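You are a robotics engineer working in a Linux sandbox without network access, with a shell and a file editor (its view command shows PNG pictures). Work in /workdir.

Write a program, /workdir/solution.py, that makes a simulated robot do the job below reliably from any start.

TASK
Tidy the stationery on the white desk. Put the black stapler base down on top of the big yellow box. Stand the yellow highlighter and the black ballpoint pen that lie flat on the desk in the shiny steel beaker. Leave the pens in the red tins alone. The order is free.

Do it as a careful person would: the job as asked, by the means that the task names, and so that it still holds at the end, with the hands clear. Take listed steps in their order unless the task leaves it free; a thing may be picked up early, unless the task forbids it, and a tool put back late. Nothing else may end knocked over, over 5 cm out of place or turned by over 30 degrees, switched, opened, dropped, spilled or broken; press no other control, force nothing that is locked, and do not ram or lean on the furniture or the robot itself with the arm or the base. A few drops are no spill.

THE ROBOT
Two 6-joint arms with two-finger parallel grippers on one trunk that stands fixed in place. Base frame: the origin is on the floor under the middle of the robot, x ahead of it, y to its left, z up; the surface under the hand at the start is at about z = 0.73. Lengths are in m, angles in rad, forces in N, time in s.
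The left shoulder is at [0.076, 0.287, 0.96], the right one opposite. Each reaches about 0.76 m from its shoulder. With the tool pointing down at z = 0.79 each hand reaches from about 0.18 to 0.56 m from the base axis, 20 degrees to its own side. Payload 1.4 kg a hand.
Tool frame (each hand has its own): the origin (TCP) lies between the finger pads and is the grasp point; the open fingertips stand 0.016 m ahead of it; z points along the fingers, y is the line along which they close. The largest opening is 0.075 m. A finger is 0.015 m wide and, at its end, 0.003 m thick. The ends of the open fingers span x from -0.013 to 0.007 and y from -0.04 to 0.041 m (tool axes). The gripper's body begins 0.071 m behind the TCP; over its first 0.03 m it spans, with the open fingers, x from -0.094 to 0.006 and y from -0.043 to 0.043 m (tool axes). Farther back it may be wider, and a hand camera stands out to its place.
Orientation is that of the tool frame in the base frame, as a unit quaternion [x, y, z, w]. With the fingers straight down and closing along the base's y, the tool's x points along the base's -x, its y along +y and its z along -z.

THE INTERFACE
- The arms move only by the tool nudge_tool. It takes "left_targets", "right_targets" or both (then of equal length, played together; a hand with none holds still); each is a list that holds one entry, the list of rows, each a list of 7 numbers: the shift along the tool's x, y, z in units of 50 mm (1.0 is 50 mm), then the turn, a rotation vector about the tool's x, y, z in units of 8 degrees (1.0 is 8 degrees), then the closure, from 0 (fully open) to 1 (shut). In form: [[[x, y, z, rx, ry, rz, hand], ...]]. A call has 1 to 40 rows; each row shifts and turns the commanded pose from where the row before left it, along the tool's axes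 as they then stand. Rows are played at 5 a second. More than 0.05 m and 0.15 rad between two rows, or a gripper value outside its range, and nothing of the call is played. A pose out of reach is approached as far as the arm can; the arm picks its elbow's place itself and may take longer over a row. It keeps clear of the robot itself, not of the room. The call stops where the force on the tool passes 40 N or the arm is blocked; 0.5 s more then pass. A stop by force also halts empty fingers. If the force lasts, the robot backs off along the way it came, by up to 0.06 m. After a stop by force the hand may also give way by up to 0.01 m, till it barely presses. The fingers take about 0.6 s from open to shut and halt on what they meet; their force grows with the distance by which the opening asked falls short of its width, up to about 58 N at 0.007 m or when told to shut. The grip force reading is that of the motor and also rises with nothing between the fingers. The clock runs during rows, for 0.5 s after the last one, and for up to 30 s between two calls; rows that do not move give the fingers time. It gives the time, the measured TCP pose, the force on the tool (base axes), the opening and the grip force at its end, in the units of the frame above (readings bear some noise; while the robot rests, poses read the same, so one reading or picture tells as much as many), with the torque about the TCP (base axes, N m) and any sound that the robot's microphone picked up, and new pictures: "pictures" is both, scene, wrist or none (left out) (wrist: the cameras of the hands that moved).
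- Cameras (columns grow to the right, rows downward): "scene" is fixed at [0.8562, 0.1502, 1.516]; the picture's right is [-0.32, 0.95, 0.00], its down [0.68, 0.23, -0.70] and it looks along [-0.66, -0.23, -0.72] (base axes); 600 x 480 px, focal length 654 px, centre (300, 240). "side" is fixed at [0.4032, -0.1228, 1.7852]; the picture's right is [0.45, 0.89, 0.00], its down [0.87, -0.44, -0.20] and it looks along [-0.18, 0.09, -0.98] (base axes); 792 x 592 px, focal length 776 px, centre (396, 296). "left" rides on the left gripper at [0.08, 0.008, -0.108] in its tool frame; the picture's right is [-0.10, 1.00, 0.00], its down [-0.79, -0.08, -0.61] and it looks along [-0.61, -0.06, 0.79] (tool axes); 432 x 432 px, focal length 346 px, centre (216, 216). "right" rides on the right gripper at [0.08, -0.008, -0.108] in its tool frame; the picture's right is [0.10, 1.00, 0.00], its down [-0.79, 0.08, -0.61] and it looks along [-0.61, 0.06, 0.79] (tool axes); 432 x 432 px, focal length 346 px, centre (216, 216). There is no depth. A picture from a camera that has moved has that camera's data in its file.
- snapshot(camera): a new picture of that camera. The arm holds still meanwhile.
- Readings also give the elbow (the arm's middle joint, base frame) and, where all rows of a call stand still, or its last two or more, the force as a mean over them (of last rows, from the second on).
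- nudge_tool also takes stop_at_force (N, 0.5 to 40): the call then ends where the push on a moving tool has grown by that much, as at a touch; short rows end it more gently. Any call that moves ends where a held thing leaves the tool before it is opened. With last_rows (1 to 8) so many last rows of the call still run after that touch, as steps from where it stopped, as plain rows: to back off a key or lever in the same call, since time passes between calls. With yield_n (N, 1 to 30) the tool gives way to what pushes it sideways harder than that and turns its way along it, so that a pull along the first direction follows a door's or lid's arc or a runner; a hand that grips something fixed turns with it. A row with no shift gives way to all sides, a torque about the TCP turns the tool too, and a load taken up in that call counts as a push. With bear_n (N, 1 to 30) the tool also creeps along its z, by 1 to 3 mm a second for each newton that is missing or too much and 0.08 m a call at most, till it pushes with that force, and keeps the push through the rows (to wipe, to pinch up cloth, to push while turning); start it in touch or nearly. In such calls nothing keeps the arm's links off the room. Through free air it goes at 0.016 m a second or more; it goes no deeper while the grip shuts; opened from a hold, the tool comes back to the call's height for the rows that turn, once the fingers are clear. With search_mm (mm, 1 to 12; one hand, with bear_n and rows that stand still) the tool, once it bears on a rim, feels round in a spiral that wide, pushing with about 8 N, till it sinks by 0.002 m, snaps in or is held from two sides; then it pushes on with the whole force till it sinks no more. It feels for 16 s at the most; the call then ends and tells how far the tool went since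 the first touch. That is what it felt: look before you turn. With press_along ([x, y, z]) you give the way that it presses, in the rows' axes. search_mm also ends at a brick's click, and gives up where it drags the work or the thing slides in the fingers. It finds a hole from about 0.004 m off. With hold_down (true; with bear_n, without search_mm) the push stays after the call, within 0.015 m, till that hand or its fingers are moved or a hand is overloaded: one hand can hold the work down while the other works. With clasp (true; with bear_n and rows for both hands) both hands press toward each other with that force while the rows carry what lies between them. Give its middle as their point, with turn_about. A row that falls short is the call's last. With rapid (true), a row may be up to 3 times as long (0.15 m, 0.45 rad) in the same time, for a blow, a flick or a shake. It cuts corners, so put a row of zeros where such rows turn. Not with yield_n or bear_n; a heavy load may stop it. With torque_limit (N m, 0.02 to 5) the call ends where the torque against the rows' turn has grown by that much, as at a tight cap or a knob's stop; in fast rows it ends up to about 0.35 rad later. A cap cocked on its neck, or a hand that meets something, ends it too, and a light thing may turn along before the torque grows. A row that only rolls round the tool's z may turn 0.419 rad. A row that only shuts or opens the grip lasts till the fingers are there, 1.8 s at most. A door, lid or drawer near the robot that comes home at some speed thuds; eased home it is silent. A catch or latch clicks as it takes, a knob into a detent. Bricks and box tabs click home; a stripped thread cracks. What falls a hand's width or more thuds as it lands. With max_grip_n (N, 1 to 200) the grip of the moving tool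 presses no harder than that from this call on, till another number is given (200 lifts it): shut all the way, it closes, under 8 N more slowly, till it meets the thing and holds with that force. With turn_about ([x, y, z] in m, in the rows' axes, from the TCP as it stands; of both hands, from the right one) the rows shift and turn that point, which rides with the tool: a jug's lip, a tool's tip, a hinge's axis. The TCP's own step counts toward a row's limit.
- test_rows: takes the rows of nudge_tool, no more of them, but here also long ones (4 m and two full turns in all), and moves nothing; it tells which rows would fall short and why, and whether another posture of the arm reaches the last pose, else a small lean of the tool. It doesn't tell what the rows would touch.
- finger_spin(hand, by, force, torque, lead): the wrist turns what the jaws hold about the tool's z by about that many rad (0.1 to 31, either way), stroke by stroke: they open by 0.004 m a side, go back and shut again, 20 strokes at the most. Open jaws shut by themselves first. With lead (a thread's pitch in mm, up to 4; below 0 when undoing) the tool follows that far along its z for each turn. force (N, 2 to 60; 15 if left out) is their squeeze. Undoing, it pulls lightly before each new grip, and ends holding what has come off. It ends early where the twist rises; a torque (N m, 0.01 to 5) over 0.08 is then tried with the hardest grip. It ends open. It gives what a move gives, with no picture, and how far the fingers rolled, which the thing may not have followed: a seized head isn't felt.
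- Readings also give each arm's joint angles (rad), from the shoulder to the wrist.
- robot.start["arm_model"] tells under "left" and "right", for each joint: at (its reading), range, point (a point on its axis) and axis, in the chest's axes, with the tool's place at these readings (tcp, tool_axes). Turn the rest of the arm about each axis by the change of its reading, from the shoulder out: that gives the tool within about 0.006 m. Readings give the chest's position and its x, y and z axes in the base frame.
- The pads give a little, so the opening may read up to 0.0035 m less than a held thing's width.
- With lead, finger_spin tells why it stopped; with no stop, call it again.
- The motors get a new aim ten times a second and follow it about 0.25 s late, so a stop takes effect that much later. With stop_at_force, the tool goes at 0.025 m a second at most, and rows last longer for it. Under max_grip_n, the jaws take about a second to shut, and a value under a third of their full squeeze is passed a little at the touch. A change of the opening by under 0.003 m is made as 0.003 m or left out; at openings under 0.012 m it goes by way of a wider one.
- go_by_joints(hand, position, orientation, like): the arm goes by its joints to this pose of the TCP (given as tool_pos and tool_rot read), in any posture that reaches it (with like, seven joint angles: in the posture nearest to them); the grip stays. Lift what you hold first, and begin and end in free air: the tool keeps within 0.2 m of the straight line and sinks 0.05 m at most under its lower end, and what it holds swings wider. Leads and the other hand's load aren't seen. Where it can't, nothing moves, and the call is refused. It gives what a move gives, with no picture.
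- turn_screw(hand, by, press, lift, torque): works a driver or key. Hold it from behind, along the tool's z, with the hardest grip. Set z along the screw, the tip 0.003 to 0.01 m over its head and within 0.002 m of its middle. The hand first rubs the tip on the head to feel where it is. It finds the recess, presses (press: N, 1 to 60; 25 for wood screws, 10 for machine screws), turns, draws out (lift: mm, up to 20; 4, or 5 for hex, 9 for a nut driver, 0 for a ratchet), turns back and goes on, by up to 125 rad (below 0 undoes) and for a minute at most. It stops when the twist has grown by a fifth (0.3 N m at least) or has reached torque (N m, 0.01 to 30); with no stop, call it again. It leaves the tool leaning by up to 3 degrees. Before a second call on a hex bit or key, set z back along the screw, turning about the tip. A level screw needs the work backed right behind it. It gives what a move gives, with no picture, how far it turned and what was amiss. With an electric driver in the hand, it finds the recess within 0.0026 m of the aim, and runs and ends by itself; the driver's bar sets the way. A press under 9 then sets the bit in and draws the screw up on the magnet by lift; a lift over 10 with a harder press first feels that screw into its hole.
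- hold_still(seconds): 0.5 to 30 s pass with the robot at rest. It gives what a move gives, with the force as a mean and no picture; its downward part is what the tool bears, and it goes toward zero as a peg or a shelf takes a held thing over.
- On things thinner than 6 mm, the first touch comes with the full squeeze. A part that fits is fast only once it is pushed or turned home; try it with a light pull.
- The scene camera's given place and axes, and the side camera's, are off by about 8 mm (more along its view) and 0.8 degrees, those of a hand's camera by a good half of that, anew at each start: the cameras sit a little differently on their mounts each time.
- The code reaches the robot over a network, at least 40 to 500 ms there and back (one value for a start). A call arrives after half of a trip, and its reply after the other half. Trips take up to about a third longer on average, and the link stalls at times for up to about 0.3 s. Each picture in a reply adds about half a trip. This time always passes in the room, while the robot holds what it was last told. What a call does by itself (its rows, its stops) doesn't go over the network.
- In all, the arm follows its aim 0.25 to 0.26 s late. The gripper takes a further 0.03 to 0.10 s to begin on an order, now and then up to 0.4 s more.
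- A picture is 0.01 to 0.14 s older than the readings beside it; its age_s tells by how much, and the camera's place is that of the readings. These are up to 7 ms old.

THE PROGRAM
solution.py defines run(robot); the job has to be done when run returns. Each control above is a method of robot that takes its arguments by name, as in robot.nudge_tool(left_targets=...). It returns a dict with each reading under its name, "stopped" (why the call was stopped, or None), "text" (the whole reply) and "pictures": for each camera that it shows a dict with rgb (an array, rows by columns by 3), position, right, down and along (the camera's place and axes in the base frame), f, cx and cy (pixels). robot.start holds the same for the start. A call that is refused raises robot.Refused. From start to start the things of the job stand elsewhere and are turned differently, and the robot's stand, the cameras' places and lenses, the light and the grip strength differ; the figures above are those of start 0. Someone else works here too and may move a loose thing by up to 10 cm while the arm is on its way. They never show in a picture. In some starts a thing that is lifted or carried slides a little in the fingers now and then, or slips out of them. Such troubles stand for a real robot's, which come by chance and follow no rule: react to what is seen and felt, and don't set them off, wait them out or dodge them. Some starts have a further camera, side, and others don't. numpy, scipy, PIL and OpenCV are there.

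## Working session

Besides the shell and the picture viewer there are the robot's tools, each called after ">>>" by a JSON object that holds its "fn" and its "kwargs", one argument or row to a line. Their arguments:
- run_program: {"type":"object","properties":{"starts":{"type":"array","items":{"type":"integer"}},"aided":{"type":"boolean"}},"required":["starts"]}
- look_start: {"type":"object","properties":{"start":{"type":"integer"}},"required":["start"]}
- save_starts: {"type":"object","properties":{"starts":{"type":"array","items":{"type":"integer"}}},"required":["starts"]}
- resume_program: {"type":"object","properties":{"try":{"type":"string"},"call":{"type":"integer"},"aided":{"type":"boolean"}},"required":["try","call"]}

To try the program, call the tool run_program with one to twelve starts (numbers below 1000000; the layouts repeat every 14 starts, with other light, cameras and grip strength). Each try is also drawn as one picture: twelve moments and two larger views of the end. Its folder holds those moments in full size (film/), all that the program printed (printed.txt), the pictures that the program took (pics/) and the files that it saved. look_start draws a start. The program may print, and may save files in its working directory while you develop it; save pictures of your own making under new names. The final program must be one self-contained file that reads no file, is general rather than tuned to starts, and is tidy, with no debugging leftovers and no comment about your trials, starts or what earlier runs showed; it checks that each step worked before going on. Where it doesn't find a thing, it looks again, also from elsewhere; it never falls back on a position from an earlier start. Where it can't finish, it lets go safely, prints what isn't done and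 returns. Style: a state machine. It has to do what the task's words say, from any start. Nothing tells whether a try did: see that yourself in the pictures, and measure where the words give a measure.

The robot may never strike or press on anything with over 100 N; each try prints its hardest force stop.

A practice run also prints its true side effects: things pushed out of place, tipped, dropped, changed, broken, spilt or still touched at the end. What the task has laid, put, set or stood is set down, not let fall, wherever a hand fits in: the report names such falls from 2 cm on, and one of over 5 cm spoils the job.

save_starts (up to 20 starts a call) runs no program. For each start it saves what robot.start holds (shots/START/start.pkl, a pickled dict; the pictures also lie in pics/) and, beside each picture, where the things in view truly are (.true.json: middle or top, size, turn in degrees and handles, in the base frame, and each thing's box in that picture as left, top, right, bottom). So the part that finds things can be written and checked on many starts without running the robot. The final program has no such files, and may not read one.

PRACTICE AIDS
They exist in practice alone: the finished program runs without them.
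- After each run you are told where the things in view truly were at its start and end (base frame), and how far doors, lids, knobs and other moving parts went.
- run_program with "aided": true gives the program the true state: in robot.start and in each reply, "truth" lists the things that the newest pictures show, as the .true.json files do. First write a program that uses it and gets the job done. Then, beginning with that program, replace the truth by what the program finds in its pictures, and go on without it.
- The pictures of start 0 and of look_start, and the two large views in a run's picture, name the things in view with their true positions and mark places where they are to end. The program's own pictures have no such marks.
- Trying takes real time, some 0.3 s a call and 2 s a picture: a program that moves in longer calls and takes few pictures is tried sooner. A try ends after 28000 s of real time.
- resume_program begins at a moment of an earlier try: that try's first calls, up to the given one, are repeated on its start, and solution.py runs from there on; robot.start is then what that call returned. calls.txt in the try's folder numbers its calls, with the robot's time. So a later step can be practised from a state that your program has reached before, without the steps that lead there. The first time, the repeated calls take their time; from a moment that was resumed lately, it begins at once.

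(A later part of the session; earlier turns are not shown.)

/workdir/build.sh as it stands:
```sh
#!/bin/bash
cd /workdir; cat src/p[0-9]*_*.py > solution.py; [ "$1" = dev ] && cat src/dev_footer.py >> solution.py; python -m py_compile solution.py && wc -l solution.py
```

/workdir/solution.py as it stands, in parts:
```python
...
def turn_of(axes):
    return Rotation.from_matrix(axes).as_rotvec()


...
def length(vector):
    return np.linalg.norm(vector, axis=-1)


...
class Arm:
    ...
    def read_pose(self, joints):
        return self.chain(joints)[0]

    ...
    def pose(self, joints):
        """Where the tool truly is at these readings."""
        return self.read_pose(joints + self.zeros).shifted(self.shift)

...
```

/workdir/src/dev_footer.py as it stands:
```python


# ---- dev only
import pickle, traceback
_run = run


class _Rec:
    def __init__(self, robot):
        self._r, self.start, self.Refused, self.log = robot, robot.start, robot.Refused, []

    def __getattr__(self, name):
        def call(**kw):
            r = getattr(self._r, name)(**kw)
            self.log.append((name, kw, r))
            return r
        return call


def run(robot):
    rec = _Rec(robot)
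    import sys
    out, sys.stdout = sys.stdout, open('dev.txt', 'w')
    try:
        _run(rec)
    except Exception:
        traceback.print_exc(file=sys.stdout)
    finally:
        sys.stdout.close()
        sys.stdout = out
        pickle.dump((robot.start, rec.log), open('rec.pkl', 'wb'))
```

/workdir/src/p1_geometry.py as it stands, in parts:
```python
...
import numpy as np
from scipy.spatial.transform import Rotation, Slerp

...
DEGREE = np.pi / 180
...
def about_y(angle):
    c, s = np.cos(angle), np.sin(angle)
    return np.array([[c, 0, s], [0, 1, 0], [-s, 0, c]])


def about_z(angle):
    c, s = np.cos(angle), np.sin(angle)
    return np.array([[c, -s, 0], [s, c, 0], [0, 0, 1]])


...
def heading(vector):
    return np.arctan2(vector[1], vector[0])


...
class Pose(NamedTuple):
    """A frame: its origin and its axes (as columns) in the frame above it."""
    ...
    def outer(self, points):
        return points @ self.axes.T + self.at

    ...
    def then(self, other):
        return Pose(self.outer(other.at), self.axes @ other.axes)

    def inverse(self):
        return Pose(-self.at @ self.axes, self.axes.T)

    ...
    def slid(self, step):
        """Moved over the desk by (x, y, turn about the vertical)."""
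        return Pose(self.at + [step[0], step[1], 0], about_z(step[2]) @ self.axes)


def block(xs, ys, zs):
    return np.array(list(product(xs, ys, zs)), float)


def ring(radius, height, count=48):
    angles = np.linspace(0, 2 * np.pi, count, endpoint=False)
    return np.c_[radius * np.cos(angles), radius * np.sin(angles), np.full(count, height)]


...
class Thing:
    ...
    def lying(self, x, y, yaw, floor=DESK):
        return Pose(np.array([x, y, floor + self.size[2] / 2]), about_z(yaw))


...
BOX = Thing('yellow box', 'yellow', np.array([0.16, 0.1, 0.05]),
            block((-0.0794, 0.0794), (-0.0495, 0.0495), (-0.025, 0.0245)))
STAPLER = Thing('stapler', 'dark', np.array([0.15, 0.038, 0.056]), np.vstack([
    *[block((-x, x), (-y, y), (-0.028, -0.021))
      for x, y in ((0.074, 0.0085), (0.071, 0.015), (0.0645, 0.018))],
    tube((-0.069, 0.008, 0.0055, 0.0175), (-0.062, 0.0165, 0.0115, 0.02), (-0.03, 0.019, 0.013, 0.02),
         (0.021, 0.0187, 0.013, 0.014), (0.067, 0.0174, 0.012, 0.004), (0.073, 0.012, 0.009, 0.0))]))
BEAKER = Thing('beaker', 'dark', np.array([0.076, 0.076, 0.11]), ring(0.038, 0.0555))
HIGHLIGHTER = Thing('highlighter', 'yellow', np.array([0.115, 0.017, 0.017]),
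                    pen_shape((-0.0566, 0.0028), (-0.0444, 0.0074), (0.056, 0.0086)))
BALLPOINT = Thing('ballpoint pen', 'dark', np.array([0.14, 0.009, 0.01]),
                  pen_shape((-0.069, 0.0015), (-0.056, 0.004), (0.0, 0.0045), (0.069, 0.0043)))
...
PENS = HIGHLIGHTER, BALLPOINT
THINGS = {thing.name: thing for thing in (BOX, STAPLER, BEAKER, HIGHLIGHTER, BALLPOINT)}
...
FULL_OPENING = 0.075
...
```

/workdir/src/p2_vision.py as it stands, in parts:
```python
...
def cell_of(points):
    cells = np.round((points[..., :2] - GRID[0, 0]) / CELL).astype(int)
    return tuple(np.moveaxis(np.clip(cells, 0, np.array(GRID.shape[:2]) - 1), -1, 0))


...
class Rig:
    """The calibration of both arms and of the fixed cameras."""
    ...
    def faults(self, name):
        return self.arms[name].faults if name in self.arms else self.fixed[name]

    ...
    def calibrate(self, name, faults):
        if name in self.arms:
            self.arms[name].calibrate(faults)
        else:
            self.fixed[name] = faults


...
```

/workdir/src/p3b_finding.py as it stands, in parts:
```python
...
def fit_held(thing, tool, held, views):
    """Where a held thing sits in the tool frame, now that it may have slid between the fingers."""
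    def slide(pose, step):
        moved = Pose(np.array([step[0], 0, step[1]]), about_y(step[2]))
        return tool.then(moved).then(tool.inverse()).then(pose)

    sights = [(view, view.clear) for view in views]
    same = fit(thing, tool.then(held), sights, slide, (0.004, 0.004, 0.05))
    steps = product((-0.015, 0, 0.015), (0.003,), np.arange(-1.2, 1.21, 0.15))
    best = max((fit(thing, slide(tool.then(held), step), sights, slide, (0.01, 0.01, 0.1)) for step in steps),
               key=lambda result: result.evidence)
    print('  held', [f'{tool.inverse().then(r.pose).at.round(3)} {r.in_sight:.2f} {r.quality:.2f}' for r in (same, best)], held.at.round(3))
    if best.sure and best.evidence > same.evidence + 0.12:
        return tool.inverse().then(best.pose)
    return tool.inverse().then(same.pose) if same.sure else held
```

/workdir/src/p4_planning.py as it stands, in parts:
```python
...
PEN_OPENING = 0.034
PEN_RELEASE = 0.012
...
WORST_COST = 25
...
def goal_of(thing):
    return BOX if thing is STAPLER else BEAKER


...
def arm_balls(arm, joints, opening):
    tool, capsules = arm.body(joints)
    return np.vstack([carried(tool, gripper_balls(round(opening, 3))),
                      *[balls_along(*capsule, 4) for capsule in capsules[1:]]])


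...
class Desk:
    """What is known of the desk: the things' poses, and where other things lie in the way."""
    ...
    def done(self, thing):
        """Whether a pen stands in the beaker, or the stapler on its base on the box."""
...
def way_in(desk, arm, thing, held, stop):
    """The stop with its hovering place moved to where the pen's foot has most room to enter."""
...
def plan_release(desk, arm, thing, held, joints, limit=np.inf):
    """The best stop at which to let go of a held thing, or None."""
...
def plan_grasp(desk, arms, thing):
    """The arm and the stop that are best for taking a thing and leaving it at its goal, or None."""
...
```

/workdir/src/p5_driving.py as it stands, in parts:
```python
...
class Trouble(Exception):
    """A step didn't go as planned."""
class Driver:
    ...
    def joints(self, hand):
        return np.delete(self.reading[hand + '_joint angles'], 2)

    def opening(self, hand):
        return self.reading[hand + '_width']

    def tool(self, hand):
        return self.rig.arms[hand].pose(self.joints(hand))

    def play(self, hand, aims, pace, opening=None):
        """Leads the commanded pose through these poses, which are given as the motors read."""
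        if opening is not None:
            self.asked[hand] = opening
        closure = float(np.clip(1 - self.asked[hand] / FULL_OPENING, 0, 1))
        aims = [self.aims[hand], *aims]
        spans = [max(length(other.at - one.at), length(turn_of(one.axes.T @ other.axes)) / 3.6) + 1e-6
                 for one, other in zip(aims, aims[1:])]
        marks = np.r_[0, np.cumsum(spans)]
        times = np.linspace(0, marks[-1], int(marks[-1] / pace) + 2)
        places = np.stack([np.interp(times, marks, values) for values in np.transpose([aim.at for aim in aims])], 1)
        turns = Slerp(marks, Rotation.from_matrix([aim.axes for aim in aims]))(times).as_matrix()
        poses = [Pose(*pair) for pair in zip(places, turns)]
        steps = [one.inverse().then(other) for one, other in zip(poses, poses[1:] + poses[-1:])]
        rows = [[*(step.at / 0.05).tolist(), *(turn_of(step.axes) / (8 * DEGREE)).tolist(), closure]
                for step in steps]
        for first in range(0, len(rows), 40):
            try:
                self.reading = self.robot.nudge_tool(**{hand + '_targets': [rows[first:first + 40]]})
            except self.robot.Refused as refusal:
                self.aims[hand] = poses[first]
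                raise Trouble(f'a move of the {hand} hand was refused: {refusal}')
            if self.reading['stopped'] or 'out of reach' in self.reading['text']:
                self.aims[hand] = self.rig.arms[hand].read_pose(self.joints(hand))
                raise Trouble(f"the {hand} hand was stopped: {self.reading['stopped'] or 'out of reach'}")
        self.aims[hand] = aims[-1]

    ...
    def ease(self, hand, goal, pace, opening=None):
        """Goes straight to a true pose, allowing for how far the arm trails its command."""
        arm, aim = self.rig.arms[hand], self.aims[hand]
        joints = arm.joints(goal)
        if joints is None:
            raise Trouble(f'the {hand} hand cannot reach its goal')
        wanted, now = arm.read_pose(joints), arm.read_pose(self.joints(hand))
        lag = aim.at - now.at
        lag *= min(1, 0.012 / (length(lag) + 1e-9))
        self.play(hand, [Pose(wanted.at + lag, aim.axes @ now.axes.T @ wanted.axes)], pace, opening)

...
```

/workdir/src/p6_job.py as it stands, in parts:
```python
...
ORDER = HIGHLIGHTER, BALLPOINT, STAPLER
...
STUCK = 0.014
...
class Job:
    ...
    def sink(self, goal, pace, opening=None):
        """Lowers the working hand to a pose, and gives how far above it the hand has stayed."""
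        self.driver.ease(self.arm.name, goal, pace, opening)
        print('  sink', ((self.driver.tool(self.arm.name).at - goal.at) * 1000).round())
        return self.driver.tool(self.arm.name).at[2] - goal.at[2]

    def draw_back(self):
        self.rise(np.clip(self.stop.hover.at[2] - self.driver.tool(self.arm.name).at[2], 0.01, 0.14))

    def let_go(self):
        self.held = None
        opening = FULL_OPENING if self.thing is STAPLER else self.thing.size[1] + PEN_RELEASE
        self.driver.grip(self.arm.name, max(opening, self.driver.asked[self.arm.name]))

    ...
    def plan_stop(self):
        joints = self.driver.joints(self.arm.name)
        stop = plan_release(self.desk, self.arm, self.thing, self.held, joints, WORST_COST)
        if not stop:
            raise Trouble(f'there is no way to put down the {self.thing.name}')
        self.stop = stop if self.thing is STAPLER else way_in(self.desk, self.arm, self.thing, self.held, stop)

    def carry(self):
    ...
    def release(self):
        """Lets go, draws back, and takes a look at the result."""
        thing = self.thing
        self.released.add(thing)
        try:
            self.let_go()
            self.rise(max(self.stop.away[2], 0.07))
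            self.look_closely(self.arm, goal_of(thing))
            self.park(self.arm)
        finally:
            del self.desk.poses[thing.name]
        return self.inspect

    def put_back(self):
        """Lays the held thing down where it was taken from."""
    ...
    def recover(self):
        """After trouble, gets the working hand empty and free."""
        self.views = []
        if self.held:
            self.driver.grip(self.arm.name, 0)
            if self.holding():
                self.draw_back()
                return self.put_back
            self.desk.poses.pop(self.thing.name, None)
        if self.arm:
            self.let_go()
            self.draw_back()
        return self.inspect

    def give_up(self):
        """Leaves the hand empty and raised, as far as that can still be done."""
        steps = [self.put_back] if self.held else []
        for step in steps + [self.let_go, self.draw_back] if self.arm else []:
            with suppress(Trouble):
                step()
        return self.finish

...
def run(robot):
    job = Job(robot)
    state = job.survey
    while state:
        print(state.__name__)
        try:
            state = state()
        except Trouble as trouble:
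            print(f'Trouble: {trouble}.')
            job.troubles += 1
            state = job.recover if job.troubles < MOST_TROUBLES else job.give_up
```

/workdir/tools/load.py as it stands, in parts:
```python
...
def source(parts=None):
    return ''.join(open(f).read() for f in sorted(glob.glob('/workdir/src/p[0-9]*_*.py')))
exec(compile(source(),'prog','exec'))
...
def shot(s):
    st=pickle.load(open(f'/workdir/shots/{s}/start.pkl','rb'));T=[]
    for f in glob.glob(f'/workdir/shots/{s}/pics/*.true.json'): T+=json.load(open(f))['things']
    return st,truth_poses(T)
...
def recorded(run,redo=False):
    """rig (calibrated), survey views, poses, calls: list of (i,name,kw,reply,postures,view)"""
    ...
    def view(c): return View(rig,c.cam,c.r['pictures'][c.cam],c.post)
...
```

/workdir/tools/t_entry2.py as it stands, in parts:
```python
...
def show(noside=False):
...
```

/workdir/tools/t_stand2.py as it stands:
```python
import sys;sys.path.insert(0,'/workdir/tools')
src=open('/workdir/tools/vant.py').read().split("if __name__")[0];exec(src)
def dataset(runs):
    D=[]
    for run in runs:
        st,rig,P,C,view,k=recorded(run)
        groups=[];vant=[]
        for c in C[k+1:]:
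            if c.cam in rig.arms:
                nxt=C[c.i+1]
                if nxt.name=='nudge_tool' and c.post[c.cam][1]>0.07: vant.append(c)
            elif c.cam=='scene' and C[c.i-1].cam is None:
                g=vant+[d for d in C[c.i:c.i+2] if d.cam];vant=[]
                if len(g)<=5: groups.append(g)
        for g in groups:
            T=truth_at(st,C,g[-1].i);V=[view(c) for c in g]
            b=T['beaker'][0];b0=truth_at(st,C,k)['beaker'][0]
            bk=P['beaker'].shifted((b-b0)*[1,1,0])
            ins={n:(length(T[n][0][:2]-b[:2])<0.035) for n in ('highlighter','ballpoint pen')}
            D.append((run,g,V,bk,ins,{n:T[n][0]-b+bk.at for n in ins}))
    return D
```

View /workdir/view/a.png

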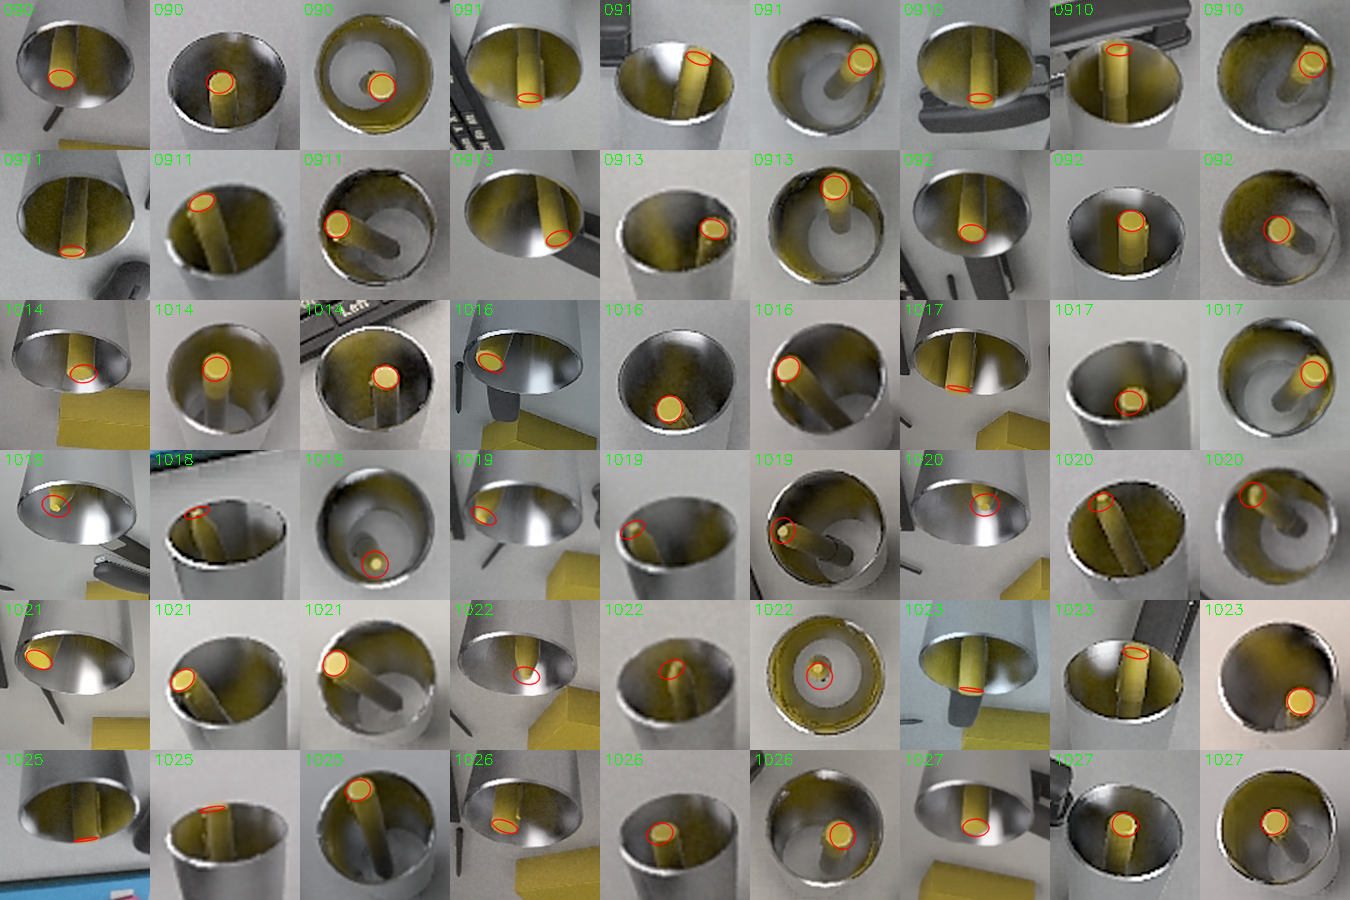

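```bash
cd /workdir && python tools/t_entry2.py noside >/dev/null; cp view/a.png view/b.png; python - <<'E'
import pickle,glob
for s in range(40):
    st=pickle.load(open(f'/workdir/shots/{s}/start.pkl','rb'));print(s,'side' in st['pictures'],end='; ')
E
grep -h held runs/010_*/dev.txt | grep -v Trouble
```

```text
0 True; 1 True; 2 True; 3 True; 4 True; 5 True; 6 True; 7 True; 8 True; 9 True; 10 True; 11 True; 12 True; 13 True; 14 True; 15 True; 16 True; 17 True; 18 True; 19 True; 20 True; 21 True; 22 True; 23 True; 24 True; 25 True; 26 True; 27 True; 28 True; 29 True; 30 True; 31 True; 32 True; 33 True; 34 True; 35 True; 36 True; 37 True; 38 True; 39 True;   held ['[ 0.035 -0.     0.013] 0.68 0.49', '[ 0.022 -0.     0.009] 0.67 0.62'] [0.032 0.    0.011]
  held ['[-0.047  0.     0.028] 1.07 0.78', '[-0.047  0.     0.028] 1.07 0.78'] [-0.048 -0.     0.029]
  held ['[-0.005  0.     0.006] 1.06 0.85', '[-0.006  0.     0.007] 1.06 0.88'] [-0.002  0.     0.003]
  held ['[0.03  0.    0.019] 0.85 0.79', '[ 0.03  -0.     0.019] 0.85 0.82'] [0.032 0.    0.019]
  held ['[0.049 0.    0.008] 0.82 0.86', '[0.048 0.    0.009] 0.83 0.86'] [0.042 0.    0.011]
  held ['[ 0.     0.    -0.003] 0.85 0.74', '[ 0.     0.    -0.003] 0.85 0.76'] [ 0.003  0.    -0.001]
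  held ['[0.026 0.    0.01 ] 0.76 0.77', '[0.021 0.    0.009] 0.75 0.83'] [0.031 0.    0.013]
  held ['[0.049 0.    0.019] 0.88 0.93', '[0.051 0.    0.019] 0.88 0.95'] [0.044 0.    0.016]
  held ['[-0.004 -0.     0.002] 1.03 0.85', '[-0.003 -0.     0.002] 1.01 0.84'] [-0.003  0.     0.004]
  held ['[0.023 0.    0.02 ] 1.01 0.64', '[0.023 0.    0.02 ] 1.01 0.64'] [0.022 0.    0.021]
  held ['[-0.043  0.     0.036] 0.76 0.92', '[-0.043  0.     0.036] 0.76 0.92'] [-0.038  0.     0.03 ]
  held ['[-0.004 -0.     0.003] 1.08 0.72', '[-0.004  0.    -0.001] 1.07 0.76'] [-0.003  0.     0.004]
  held ['[-0.028 -0.     0.029] 0.72 0.86', '[-0.028 -0.     0.029] 0.72 0.86'] [-0.027 -0.     0.025]
  held ['[0.047 0.    0.018] 1.01 0.77', '[0.047 0.    0.018] 1.01 0.77'] [0.048 0.    0.018]
  held ['[0.004 0.    0.002] 0.94 0.67', '[ 0.004 -0.     0.002] 0.94 0.66'] [0.004 0.    0.003]
  held ['[0.02 0.   0.02] 0.88 0.80', '[0.019 0.    0.021] 0.86 0.81'] [0.022 0.    0.02 ]
  held ['[-0.045  0.     0.035] 0.15 0.75', '[-0.027  0.     0.057] 0.25 0.83'] [-0.045 -0.     0.035]
  held ['[ 0.002 -0.     0.003] 0.79 0.79', '[ 0.001 -0.     0.004] 0.85 0.80'] [ 0.005 -0.     0.005]
  held ['[-0.035 -0.     0.035] 0.74 0.83', '[-0.034 -0.     0.033] 0.72 0.86'] [-0.033 -0.     0.029]
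  held ['[0.051 0.    0.004] 0.46 0.63', '[ 0.018 -0.     0.002] 0.47 0.90'] [0.052 0.    0.012]
  held ['[ 0.022 -0.     0.009] 0.61 0.71', '[ 0.022 -0.     0.007] 0.47 0.88'] [ 0.018 -0.     0.002]
  held ['[0.047 0.    0.015] 0.26 0.40', '[ 0.029  0.    -0.009] 0.26 0.80'] [0.047 0.    0.018]
  held ['[-0.02   0.    -0.001] 0.82 0.61', '[-0.019  0.    -0.005] 0.68 0.78'] [-0.019 -0.     0.002]
  held ['[0.018 0.    0.02 ] 0.93 0.75', '[0.018 0.    0.022] 0.93 0.76'] [0.023 0.    0.022]
  held ['[0.051 0.    0.01 ] 0.75 0.92', '[0.05 0.   0.01] 0.75 0.92'] [0.05  0.    0.009]
  held ['[ 0.049 -0.     0.014] 0.22 0.82', '[ 0.029 -0.    -0.003] 0.28 0.81'] [ 0.049 -0.     0.009]
  held ['[0.002 0.    0.003] 0.85 0.74', '[0.001 0.    0.003] 0.85 0.77'] [ 0.002 -0.     0.005]
  held ['[ 0.036 -0.     0.02 ] 0.74 0.81', '[ 0.053 -0.     0.023] 0.79 0.83'] [0.037 0.    0.017]
  held ['[-0.044  0.     0.018] 1.07 0.81', '[-0.044  0.     0.018] 1.08 0.81'] [-0.045  0.     0.017]
  held ['[0.006 0.    0.004] 1.11 0.85', '[0.006 0.    0.004] 1.11 0.86'] [ 0.006 -0.     0.005]
  held ['[ 0.029 -0.     0.025] 0.79 0.83', '[ 0.03  -0.     0.025] 0.81 0.83'] [ 0.029 -0.     0.023]
  held ['[ 0.042 -0.     0.017] 0.50 0.93', '[0.042 0.    0.016] 0.50 0.93'] [0.044 0.    0.015]
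  held ['[0.002 0.    0.001] 1.04 0.83', '[0.002 0.    0.001] 1.04 0.84'] [ 0.003 -0.     0.003]
  held ['[0.035 0.    0.011] 0.76 0.94', '[ 0.037 -0.     0.011] 0.79 0.94'] [0.034 0.    0.013]
  held ['[0.048 0.    0.02 ] 0.90 0.83', '[0.049 0.    0.02 ] 0.92 0.86'] [0.046 0.    0.021]
  held ['[ 0.002 -0.     0.001] 1.29 0.78', '[0.002 0.    0.001] 1.28 0.79'] [ 0.001 -0.     0.002]
  held ['[ 0.032 -0.     0.027] 0.90 0.55', '[0.03  0.    0.025] 0.88 0.60'] [ 0.029 -0.     0.025]
  held ['[-0.044 -0.     0.041] 0.82 0.58', '[-0.051 -0.     0.049] 0.93 0.72'] [-0.043 -0.     0.035]
  held ['[ 0.002 -0.     0.004] 1.07 0.81', '[ 0.002 -0.     0.004] 1.07 0.84'] [ 0.001 -0.     0.003]
```

View /workdir/view/b.png

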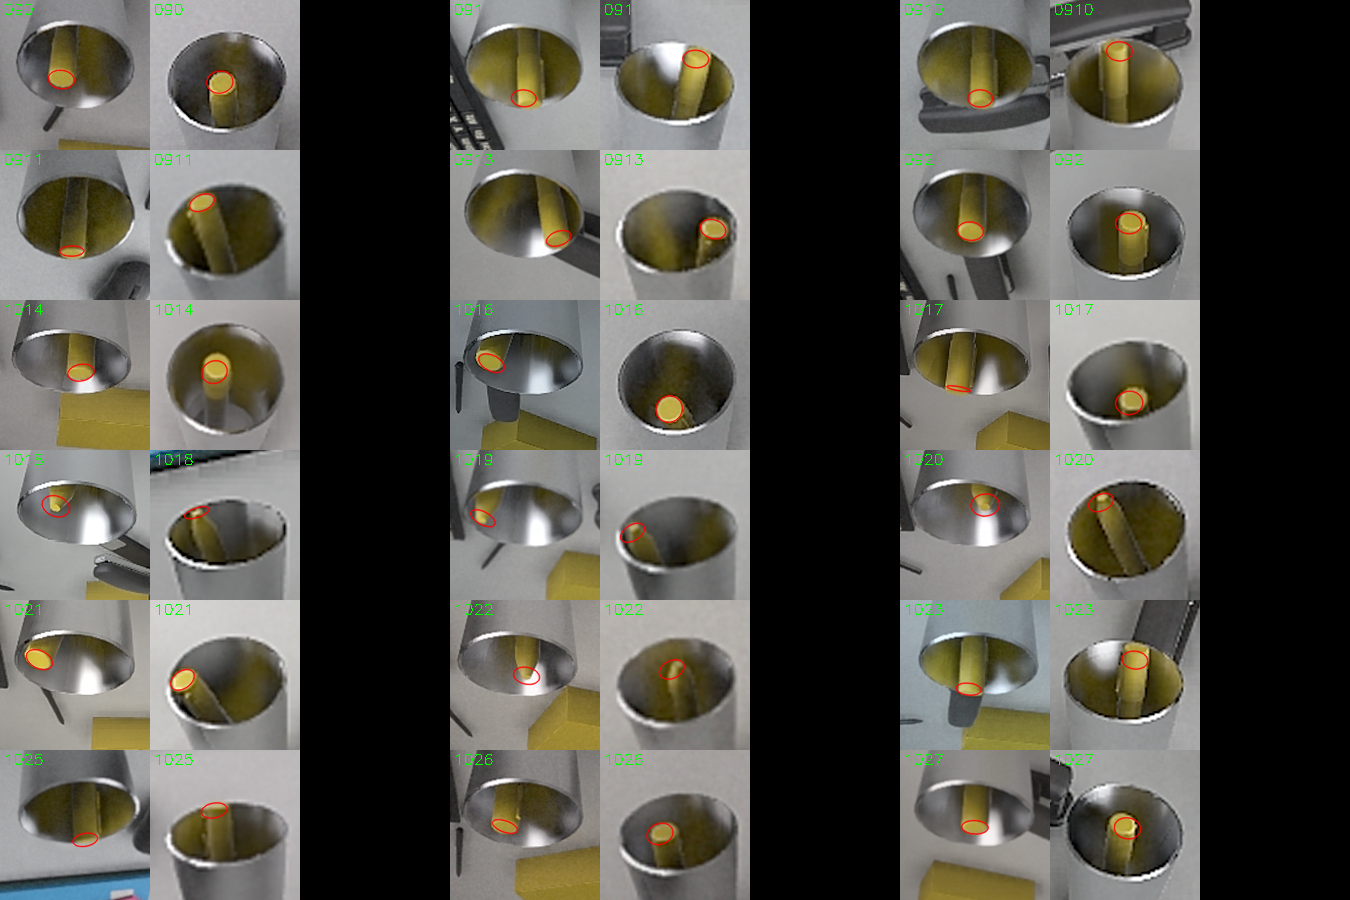

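```bash
cd /workdir && python - <<'E'
def sub(p,*pairs):
    p='/workdir/src/'+p;s=open(p).read()
    for a,b in pairs:
        assert s.count(a)==1,(p,a,s.count(a));s=s.replace(a,b)
    open(p,'w').write(s)
import re
for f in ('p3b_finding.py','p6_job.py'):
    p='/workdir/src/'+f;s=open(p).read()
    s=re.sub(r"(?m)^ *print\(f?'  .*\n",'',s).replace("        print(state.__name__)\n",'')
    open(p,'w').write(s)
sub('p3b_finding.py',("""    if best.sure and best.evidence > same.evidence + 0.12:
""","""    if best.sure and best.evidence > same.evidence + 0.12 + 4 * length(best.pose.at - same.pose.at):
"""))
sub('p5_driving.py',("""    def play(self""",'''    def lag(self, hand):
        """How far the commanded place lies ahead of the hand."""
        return self.aims[hand].at - self.rig.arms[hand].read_pose(self.joints(hand)).at

    def play(self'''),
("""        lag = aim.at - now.at
""","""        lag = self.lag(hand)
"""))
sub('p6_job.py',('''and gives how far above it the hand has stayed."""
        self.driver.ease(self.arm.name, goal, pace, opening)
        return self.driver.tool(self.arm.name).at[2] - goal.at[2]
''','''and gives by how much something has held it up."""
        driver, hand = self.driver, self.arm.name
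        driver.ease(hand, goal, pace, opening)
        return min(driver.tool(hand).at[2] - goal.at[2], -driver.lag(hand)[2])
'''),
("""        steps = [self.put_back] if self.held else []
        for step in steps + [self.let_go, self.draw_back] if self.arm else []:
            with suppress(Trouble):
                step()
""","""        if self.held:
            with suppress(Trouble):
                self.put_back()
        if self.arm:
            with suppress(Trouble):
                self.let_go()
                self.draw_back()
"""),
('''"""Lets go, draws back, and takes a look at the result."""''','''"""Lets go and draws back. The thing only counts as put away once it is seen there."""'''))
open('/workdir/src/dev_footer.py','w').write('''

# ---- dev only
import pickle, traceback, functools
_run = run
NOSIDE = False


class _Rec:
    def __init__(self, robot):
        self._r, self.start, self.Refused, self.log = robot, robot.start, robot.Refused, []
        if NOSIDE:
            self.start = dict(robot.start, pictures={k: v for k, v in robot.start['pictures'].items() if k != 'side'})

    def __getattr__(self, name):
        def call(**kw):
            r = getattr(self._r, name)(**kw)
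            self.log.append((name, kw, r))
            return r
        return call


def _trace(owner, name, show, before=False):
    f = owner[name] if isinstance(owner, dict) else getattr(owner, name)

    @functools.wraps(f)
    def g(*a, **k):
        if before:
            print(name, len(a[0].driver.robot.log))
        r = f(*a, **k)
        if show:
            print('  ' + name, show(r, *a))
        return r
    owner.__setitem__(name, g) if isinstance(owner, dict) else setattr(owner, name, g)


for _n in 'survey inspect choose search approach descend aim_anew take carry lower release put_back recover give_up finish'.split() + list(globals().get('_MORE', ())):
    _trace(Job, _n, None, True)
_trace(Job, 'sink', lambda r, job, goal, *a: f'{((job.driver.tool(job.arm.name).at - goal.at) * 1000).round()} {r * 1000:.0f}')
_trace(globals(), 'locate', lambda r, t, *a: f'{t.name} ' + (f'{r.pose.at.round(3)} up {r.pose.axes[2, 2]:.2f} {r.in_sight:.2f} {r.quality:.2f}' if r else 'None'))
_trace(globals(), 'find_standing', lambda r, t, *a: f'{t.name} {r and r.at.round(3)}')
_trace(globals(), 'fit_held', lambda r, t, tool, held, v: f'{held.at.round(3)} -> {r.at.round(3)} turn {length(turn_of(held.axes.T @ r.axes)):.2f}')
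_trace(globals(), 'plan_grasp', lambda r, d, arms, t: f'{t.name} ' + (f'{r[0].name} {r[1].cost:.1f}' if r else 'None'))


def run(robot):
    rec = _Rec(robot)
    import sys
    out, sys.stdout = sys.stdout, open('dev.txt', 'w')
    try:
        _run(rec)
    except Exception:
        traceback.print_exc(file=sys.stdout)
        print('CRASH', file=out)
    finally:
        sys.stdout.close()
        sys.stdout = out
        pickle.dump((rec.start, rec.log), open('rec.pkl', 'wb'))
''')
E
grep -n print src/p*.py; ./build.sh; awk 'length>110' solution.py; python -m pyflakes solution.py 2>&1 | head; cat tools/t_plan.py
```

```text
src/p6_job.py:326:                print(f'Not done: the {thing.name} is not seen {where} the {goal_of(thing).name}.')
src/p6_job.py:336:            print(f'Trouble: {trouble}.')
1456 solution.py
        places = np.stack([np.interp(times, marks, values) for values in np.transpose([aim.at for aim in aims])], 1)
            expected = desk.done(thing) or name not in poses and (thing in self.released or self.searches[thing])
        return 0.55 * self.thing.size[1] < self.driver.opening(self.arm.name) < 1.2 * self.thing.size[1] + 0.002
        self.stop = stop if self.thing is STAPLER else way_in(self.desk, self.arm, self.thing, self.held, stop)
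python3.13: No module named pyflakes
from load import *
from t_over import load_cal
import t_over
from mont import mont
ims=[]
def desc(tool,pose):
    h=tool.inverse().then(pose);d=h.axes[:,0]*np.sign(h.at@h.axes[:,0])
    return f'side {np.sign(d[0]):+.0f} end {-np.sign(h.at@h.axes[:,0]):+.0f} tilt {np.degrees(np.arcsin(d[2])):.0f} roll {np.degrees(np.arcsin(tool.axes[2,1])):.0f}'
for run in sys.argv[1:]:
    L,rig,views,T,P=load_cal(run);t0=time.time();desk=Desk(P,views)
    im=np.dstack([255*(desk.gap>0)]*3).astype(np.uint8)
    for k,p in P.items(): cv2.fillConvexPoly(im,cv2.convexHull(np.array(cell_of(p.outer(THINGS[k].points))).T[:,::-1].astype(np.int32)),(0,160,0))
    ims.append(im[::-1,::-1].copy());print(run)
    for th in (HIGHLIGHTER,BALLPOINT,STAPLER):
        t0=time.time();g=plan_grasp(desk,rig.arms.values(),th)
        if not g: print('  ',th.name,'none');continue
        arm,st=g;held=st.tool.inverse().then(P[th.name]);r=plan_release(desk,arm,th,held,arm.joints(st.tool))
        path=plan_path(desk,arm,arm.joints(st.hover),arm.joints(r.hover),0.01,(th,held))
        fin=r.tool.then(held)
        print('  ',th.name[:5],arm.name,f'cost {st.cost:.2f} rel {r.cost:.2f}',desc(st.tool,P[th.name]),f'lee {arm.leeway(arm.joints(st.tool)):.2f} room {desk.room(arm_balls(arm,arm.joints(st.tool),0.034),[th.name]):.3f} | rise {r.rise:.3f} lean {np.degrees(np.arccos(min(1,abs(fin.axes[2,0])))):.0f} az {np.degrees(heading(r.tool.axes[:,2])):.0f} room {desk.room(arm_balls(arm,arm.joints(r.tool),th.size[1]+.012),[th.name]):.3f} path {len(path)} zmax {max(arm.pose(j).at[2] for j in path):.2f} t {time.time()-t0:.1f}')
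        P[th.name]=fin
cv2.imwrite('../view/a.png',mont(ims,3,0.7))
```

```bash
cd /workdir && python - <<'E'
def sub(p,*pairs):
    p='/workdir/src/'+p;s=open(p).read()
    for a,b in pairs:
        assert s.count(a)==1,(p,a,s.count(a));s=s.replace(a,b)
    open(p,'w').write(s)
sub('p5_driving.py',("""        places = np.stack([np.interp(times, marks, values) for values in np.transpose([aim.at for aim in aims])], 1)
""","""        places = interp1d(marks, [aim.at for aim in aims], axis=0)(times)
"""))
sub('p1_geometry.py',("from scipy.spatial","from scipy.interpolate import interp1d\nfrom scipy.spatial"))
sub('p6_job.py',("""            expected = desk.done(thing) or name not in poses and (thing in self.released or self.searches[thing])
            if thing in PENS and expected and BEAKER.name in poses:
""","""            gone = name not in poses and (thing in self.released or self.searches[thing])
            if thing in PENS and BEAKER.name in poses and (gone or desk.done(thing)):
"""),
("""        return 0.55 * self.thing.size[1] < self.driver.opening(self.arm.name) < 1.2 * self.thing.size[1] + 0.002
""","""        width = self.thing.size[1]
        return 0.55 * width < self.driver.opening(self.arm.name) < 1.2 * width + 0.002
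"""),
("""        joints = self.driver.joints(self.arm.name)
        stop = plan_release(self.desk, self.arm, self.thing, self.held, joints, WORST_COST)
        if not stop:
            raise Trouble(f'there is no way to put down the {self.thing.name}')
        self.stop = stop if self.thing is STAPLER else way_in(self.desk, self.arm, self.thing, self.held, stop)
""","""        desk, arm, thing = self.desk, self.arm, self.thing
        stop = plan_release(desk, arm, thing, self.held, self.driver.joints(arm.name), WORST_COST)
        if not stop:
            raise Trouble(f'there is no way to put down the {thing.name}')
        self.stop = stop if thing is STAPLER else way_in(desk, arm, thing, self.held, stop)
"""))
E
./build.sh; cd tools; python - <<'E'
from load import *
import json
for s in range(14):
    st,T=shot(s)
    print(s,' | '.join(f"{n[:4]} {T[n].at[0]:.2f},{T[n].at[1]:+.2f},{np.degrees(heading(T[n].axes[:,0])):4.0f}" for n in THINGS if n in T))
names=set()
for f in glob.glob('/workdir/shots/0/pics/*.true.json'):
    for t in json.load(open(f))['things']:
        if t['name'] not in names: names.add(t['name']);print(t['name'],t.get('centre',t.get('top')),t['size'])
E
```

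```text
1458 solution.py
0 yell 0.36,+0.23,  -1 | stap 0.27,+0.06,  68 | beak 0.43,-0.06, -66 | high 0.36,-0.32, -72 | ball 0.43,+0.09,  71
1 yell 0.38,+0.23,-121 | stap 0.33,+0.05, -53 | beak 0.49,-0.09, -35 | high 0.40,-0.27, -36 | ball 0.57,+0.30,   3
2 yell 0.46,+0.27, -32 | stap 0.52,+0.04, -86 | beak 0.51,-0.12,  60 | high 0.38,-0.23, -58 | ball 0.58,+0.14, -95
3 yell 0.38,+0.31, 158 | stap 0.38,+0.13, 106 | beak 0.50,-0.05, -92 | high 0.43,-0.22,  44 | ball 0.61,+0.25, 115
4 yell 0.30,+0.31, 107 | stap 0.32,+0.12, 141 | beak 0.41,-0.13,-177 | high 0.30,-0.26, 166 | ball 0.56,+0.28, -19
5 yell 0.31,+0.28, 173 | stap 0.31,+0.05,  34 | beak 0.45,-0.04, 108 | high 0.41,-0.15,  60 | ball 0.47,+0.23,-107
6 yell 0.32,+0.30,  75 | stap 0.29,-0.05,  77 | beak 0.45,-0.05,  31 | high 0.32,-0.30,-172 | ball 0.57,+0.23, 137
7 yell 0.31,+0.31,  12 | stap 0.31,-0.04,-180 | beak 0.44,-0.04, -11 | high 0.42,-0.24,-150 | ball 0.46,+0.24, -75
8 yell 0.39,+0.31,-104 | stap 0.30,+0.03, -85 | beak 0.49,+0.00,  -6 | high 0.39,-0.23, 171 | ball 0.57,+0.34, -74
9 yell 0.35,+0.20, 176 | stap 0.43,+0.02, -94 | beak 0.43,-0.16, -28 | high 0.41,-0.29,  44 | ball 0.56,+0.23,  20
10 yell 0.36,+0.24,  78 | stap 0.36,+0.02,  27 | beak 0.37,-0.11,-133 | high 0.47,-0.22,  20 | ball 0.57,+0.26,-118
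11 yell 0.32,+0.30, 155 | stap 0.33,-0.02,-123 | beak 0.44,-0.09,  88 | high 0.38,-0.21,-173 | ball 0.48,+0.23, -98
12 yell 0.35,+0.25,  31 | stap 0.30,-0.01,  -2 | beak 0.45,-0.03, 178 | high 0.42,-0.18,  -2 | ball 0.52,+0.24, -94
13 yell 0.43,+0.30, -15 | stap 0.35,+0.05, -16 | beak 0.45,-0.07, -78 | high 0.39,-0.18,-116 | ball 0.62,+0.19, 176
stapler [0.267, 0.055, 0.746] [0.15, 0.038, 0.032]
photo paper box [0.361, 0.226, 0.755] [0.16, 0.1, 0.05]
highlighter [0.36, -0.322, 0.739] [0.115, 0.016, 0.018]
steel beaker [0.433, -0.055, 0.785] [0.08, 0.076, 0.11]
ballpoint pen [0.434, 0.087, 0.735] [0.14, 0.009, 0.01]Traceback (most recent call last):
  File "<stdin>", line 9, in <module>
KeyError: 'size'
```

```bash
cd /workdir && nproc; cat > tools/mk_desks.py <<'E'
exec(open('/workdir/tools/load.py').read())
out=[]
for f in sorted(glob.glob('/workdir/runs/010*/rec.pkl')):
    run=f.split('/')[-2];st,rig,P,C,view,k=recorded(run)
    d=Desk(P,[view(c) for c in C[:k+1] if c.cam])
    out.append((run,{k:v for k,v in st.items() if k!='pictures'},{h:rig.faults(h) for h in rig.arms},{k:tuple(v) for k,v in P.items()},d.gap,d.clutter,d.bare))
pickle.dump(out,open('/workdir/tools/desks.pkl','wb'))
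E
python tools/mk_desks.py; cat > tools/mc.py <<'E'
import os;os.environ['OMP_NUM_THREADS']=os.environ['OPENBLAS_NUM_THREADS']='1'
exec(open('/workdir/tools/load.py').read())
DESKS=pickle.load(open('/workdir/tools/desks.pkl','rb'))
RANGE={BOX:(.29,.47,.19,.33),STAPLER:(.26,.53,-.07,.14),BEAKER:(.36,.53,-.18,.02),HIGHLIGHTER:(.29,.48,-.33,-.14),BALLPOINT:(.43,.63,.08,.36)}
def foot(th,p):
    return p.outer(ring(0.038,0,16) if th is BEAKER else block(np.linspace(-.5,.5,9)*th.size[0],np.linspace(-.5,.5,5)*th.size[1],[0]))
def free(desk,th,p,P,gap):
    Q=foot(th,p)
    if desk.gap[cell_of(Q)].min()<gap: return False
    if not desk.bare[cell_of(Q)].all(): return False
    return all(length(Q[:,None,:2]-foot(THINGS[n],q)[None,:,:2]).min()>gap+.005 for n,q in P.items() if n!=th.name)
def scene(seed):
    rng=np.random.default_rng(seed);run,st,F,P0,gap,clutter,bare=DESKS[seed%len(DESKS)]
    rig=Rig(dict(st,pictures={}))
    for h in F: rig.calibrate(h,F[h])
    desk=Desk.__new__(Desk);desk.gap,desk.clutter,desk.bare=gap,clutter,bare;P=desk.poses={}
    for th,r in RANGE.items():
        for _ in range(500):
            p=th.lying(rng.uniform(*r[:2]),rng.uniform(*r[2:]),rng.uniform(0,7))
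            if free(desk,th,p,P,0.02): P[th.name]=p;break
        else: return None
    return rng,rig,desk
def trial(seed):
    sc=scene(seed)
    if not sc: return []
    rng,rig,desk=sc;P=desk.poses;out=[]
    for th in ORDER:
        moved=rng.random()<0.4
        if moved:
            for _ in range(50):
                a=rng.uniform(0,7);p=P[th.name].slid([*(rng.uniform(.05,.1)*np.array([np.cos(a),np.sin(a)])),0])
                if free(desk,th,p,P,0.01): P[th.name]=p;break
        g=plan_grasp(desk,rig.arms.values(),th);info=(seed,th.name[:4],moved,P[th.name].at[:2].round(2).tolist(),round(np.degrees(heading(P[th.name].axes[:,0]))),P[goal_of(th).name].at[:2].round(2).tolist())
        if not g: out.append((99,0,0,info));continue
        arm,s=g;held=s.tool.inverse().then(P[th.name]);r=plan_release(desk,arm,th,held,arm.joints(s.tool))
        room=desk.room(arm_balls(arm,arm.joints(s.tool),FULL_OPENING if th is STAPLER else PEN_OPENING),[th.name])
        room2=desk.room(arm_balls(arm,arm.joints(r.tool),FULL_OPENING if th is STAPLER else th.size[1]+PEN_RELEASE),[th.name])
        out.append((s.cost,room,room2,info));P[th.name]=r.tool.then(held)
        if th is HIGHLIGHTER:
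            az=rng.uniform(0,7);P[th.name]=Pose(P[BEAKER.name].at+about_z(az)@[0.01,0,0.007],about_z(az)@about_y(-73*DEGREE))
    return out
if __name__=='__main__':
    from multiprocessing import Pool
    R=sum(Pool(int(sys.argv[3])).map(trial,range(int(sys.argv[1]),int(sys.argv[2])),1),[])
    for n in ('high','ball','stap'):
        Q=[r for r in R if r[3][1]==n];c=np.array([r[0] for r in Q]);print(n,len(Q),'none',(c==99).sum(),'cost pct',np.percentile(c,[50,80,90,95]).round(1),'room<4mm',sum(0<r[0]<99 and min(r[1:3])<0.004 for r in Q))
    for r in sorted(R,key=lambda r:-r[0])[:24]: print(f'{r[0]:.1f} {r[1]:.3f} {r[2]:.3f}',r[3])
E
time python tools/mc.py 0 120 $(nproc)
```

```text
2
high 120 none 0 cost pct [2.1 3.7 4.5 6.8] room<4mm 0
ball 120 none 2 cost pct [4.7 6.2 7.2 8.8] room<4mm 0
stap 120 none 1 cost pct [0.2 1.  4.3 7.3] room<4mm 5
99.0 0.000 0.000 (24, 'ball', True, [0.58, 0.27], 149, [0.46, -0.17])
99.0 0.000 0.000 (61, 'ball', True, [0.68, 0.38], -83, [0.48, -0.05])
99.0 0.000 0.000 (115, 'stap', False, [0.48, -0.07], 47, [0.42, 0.27])
11.4 0.015 0.012 (97, 'ball', False, [0.58, 0.36], -138, [0.45, -0.16])
10.9 0.004 0.012 (22, 'high', True, [0.51, -0.22], 41, [0.44, -0.11])
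10.7 0.008 0.011 (75, 'ball', False, [0.56, 0.29], 1, [0.48, -0.13])
10.4 0.007 0.009 (6, 'ball', True, [0.49, 0.27], -28, [0.38, -0.17])
10.3 -0.001 0.014 (4, 'stap', True, [0.42, 0.05], -169, [0.46, 0.26])
10.0 -0.001 0.015 (69, 'stap', True, [0.36, -0.0], 3, [0.39, 0.26])
9.9 -0.001 0.015 (7, 'stap', False, [0.39, -0.01], 112, [0.4, 0.32])
9.8 0.015 0.010 (107, 'ball', True, [0.52, 0.38], -6, [0.5, -0.13])
8.8 0.000 0.014 (39, 'stap', True, [0.34, 0.15], -43, [0.38, 0.27])
8.8 0.015 0.009 (63, 'ball', True, [0.58, 0.35], 179, [0.41, -0.17])
8.3 0.015 0.012 (11, 'ball', True, [0.66, 0.32], 52, [0.5, -0.07])
8.1 0.011 0.013 (42, 'ball', True, [0.63, 0.4], -79, [0.37, -0.15])
7.9 0.004 0.010 (114, 'high', True, [0.45, -0.26], 127, [0.38, -0.15])
7.7 0.015 0.013 (71, 'ball', True, [0.57, 0.31], 138, [0.46, -0.15])
7.5 0.002 0.010 (70, 'stap', True, [0.36, -0.11], -45, [0.36, 0.29])
7.5 0.010 0.010 (106, 'high', False, [0.29, -0.26], -170, [0.37, -0.18])
7.4 0.012 0.012 (87, 'ball', False, [0.54, 0.27], 24, [0.45, -0.08])
7.3 0.021 0.008 (54, 'stap', True, [0.35, -0.07], -177, [0.33, 0.26])
7.3 0.011 0.011 (53, 'ball', True, [0.53, 0.19], -155, [0.37, -0.18])
7.2 0.010 0.010 (70, 'ball', True, [0.51, 0.24], 2, [0.41, -0.04])
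7.1 0.012 0.011 (55, 'high', True, [0.52, -0.15], -156, [0.44, -0.11])
real	4m59.506s
user	9m50.279s
sys	0m0.254s
```

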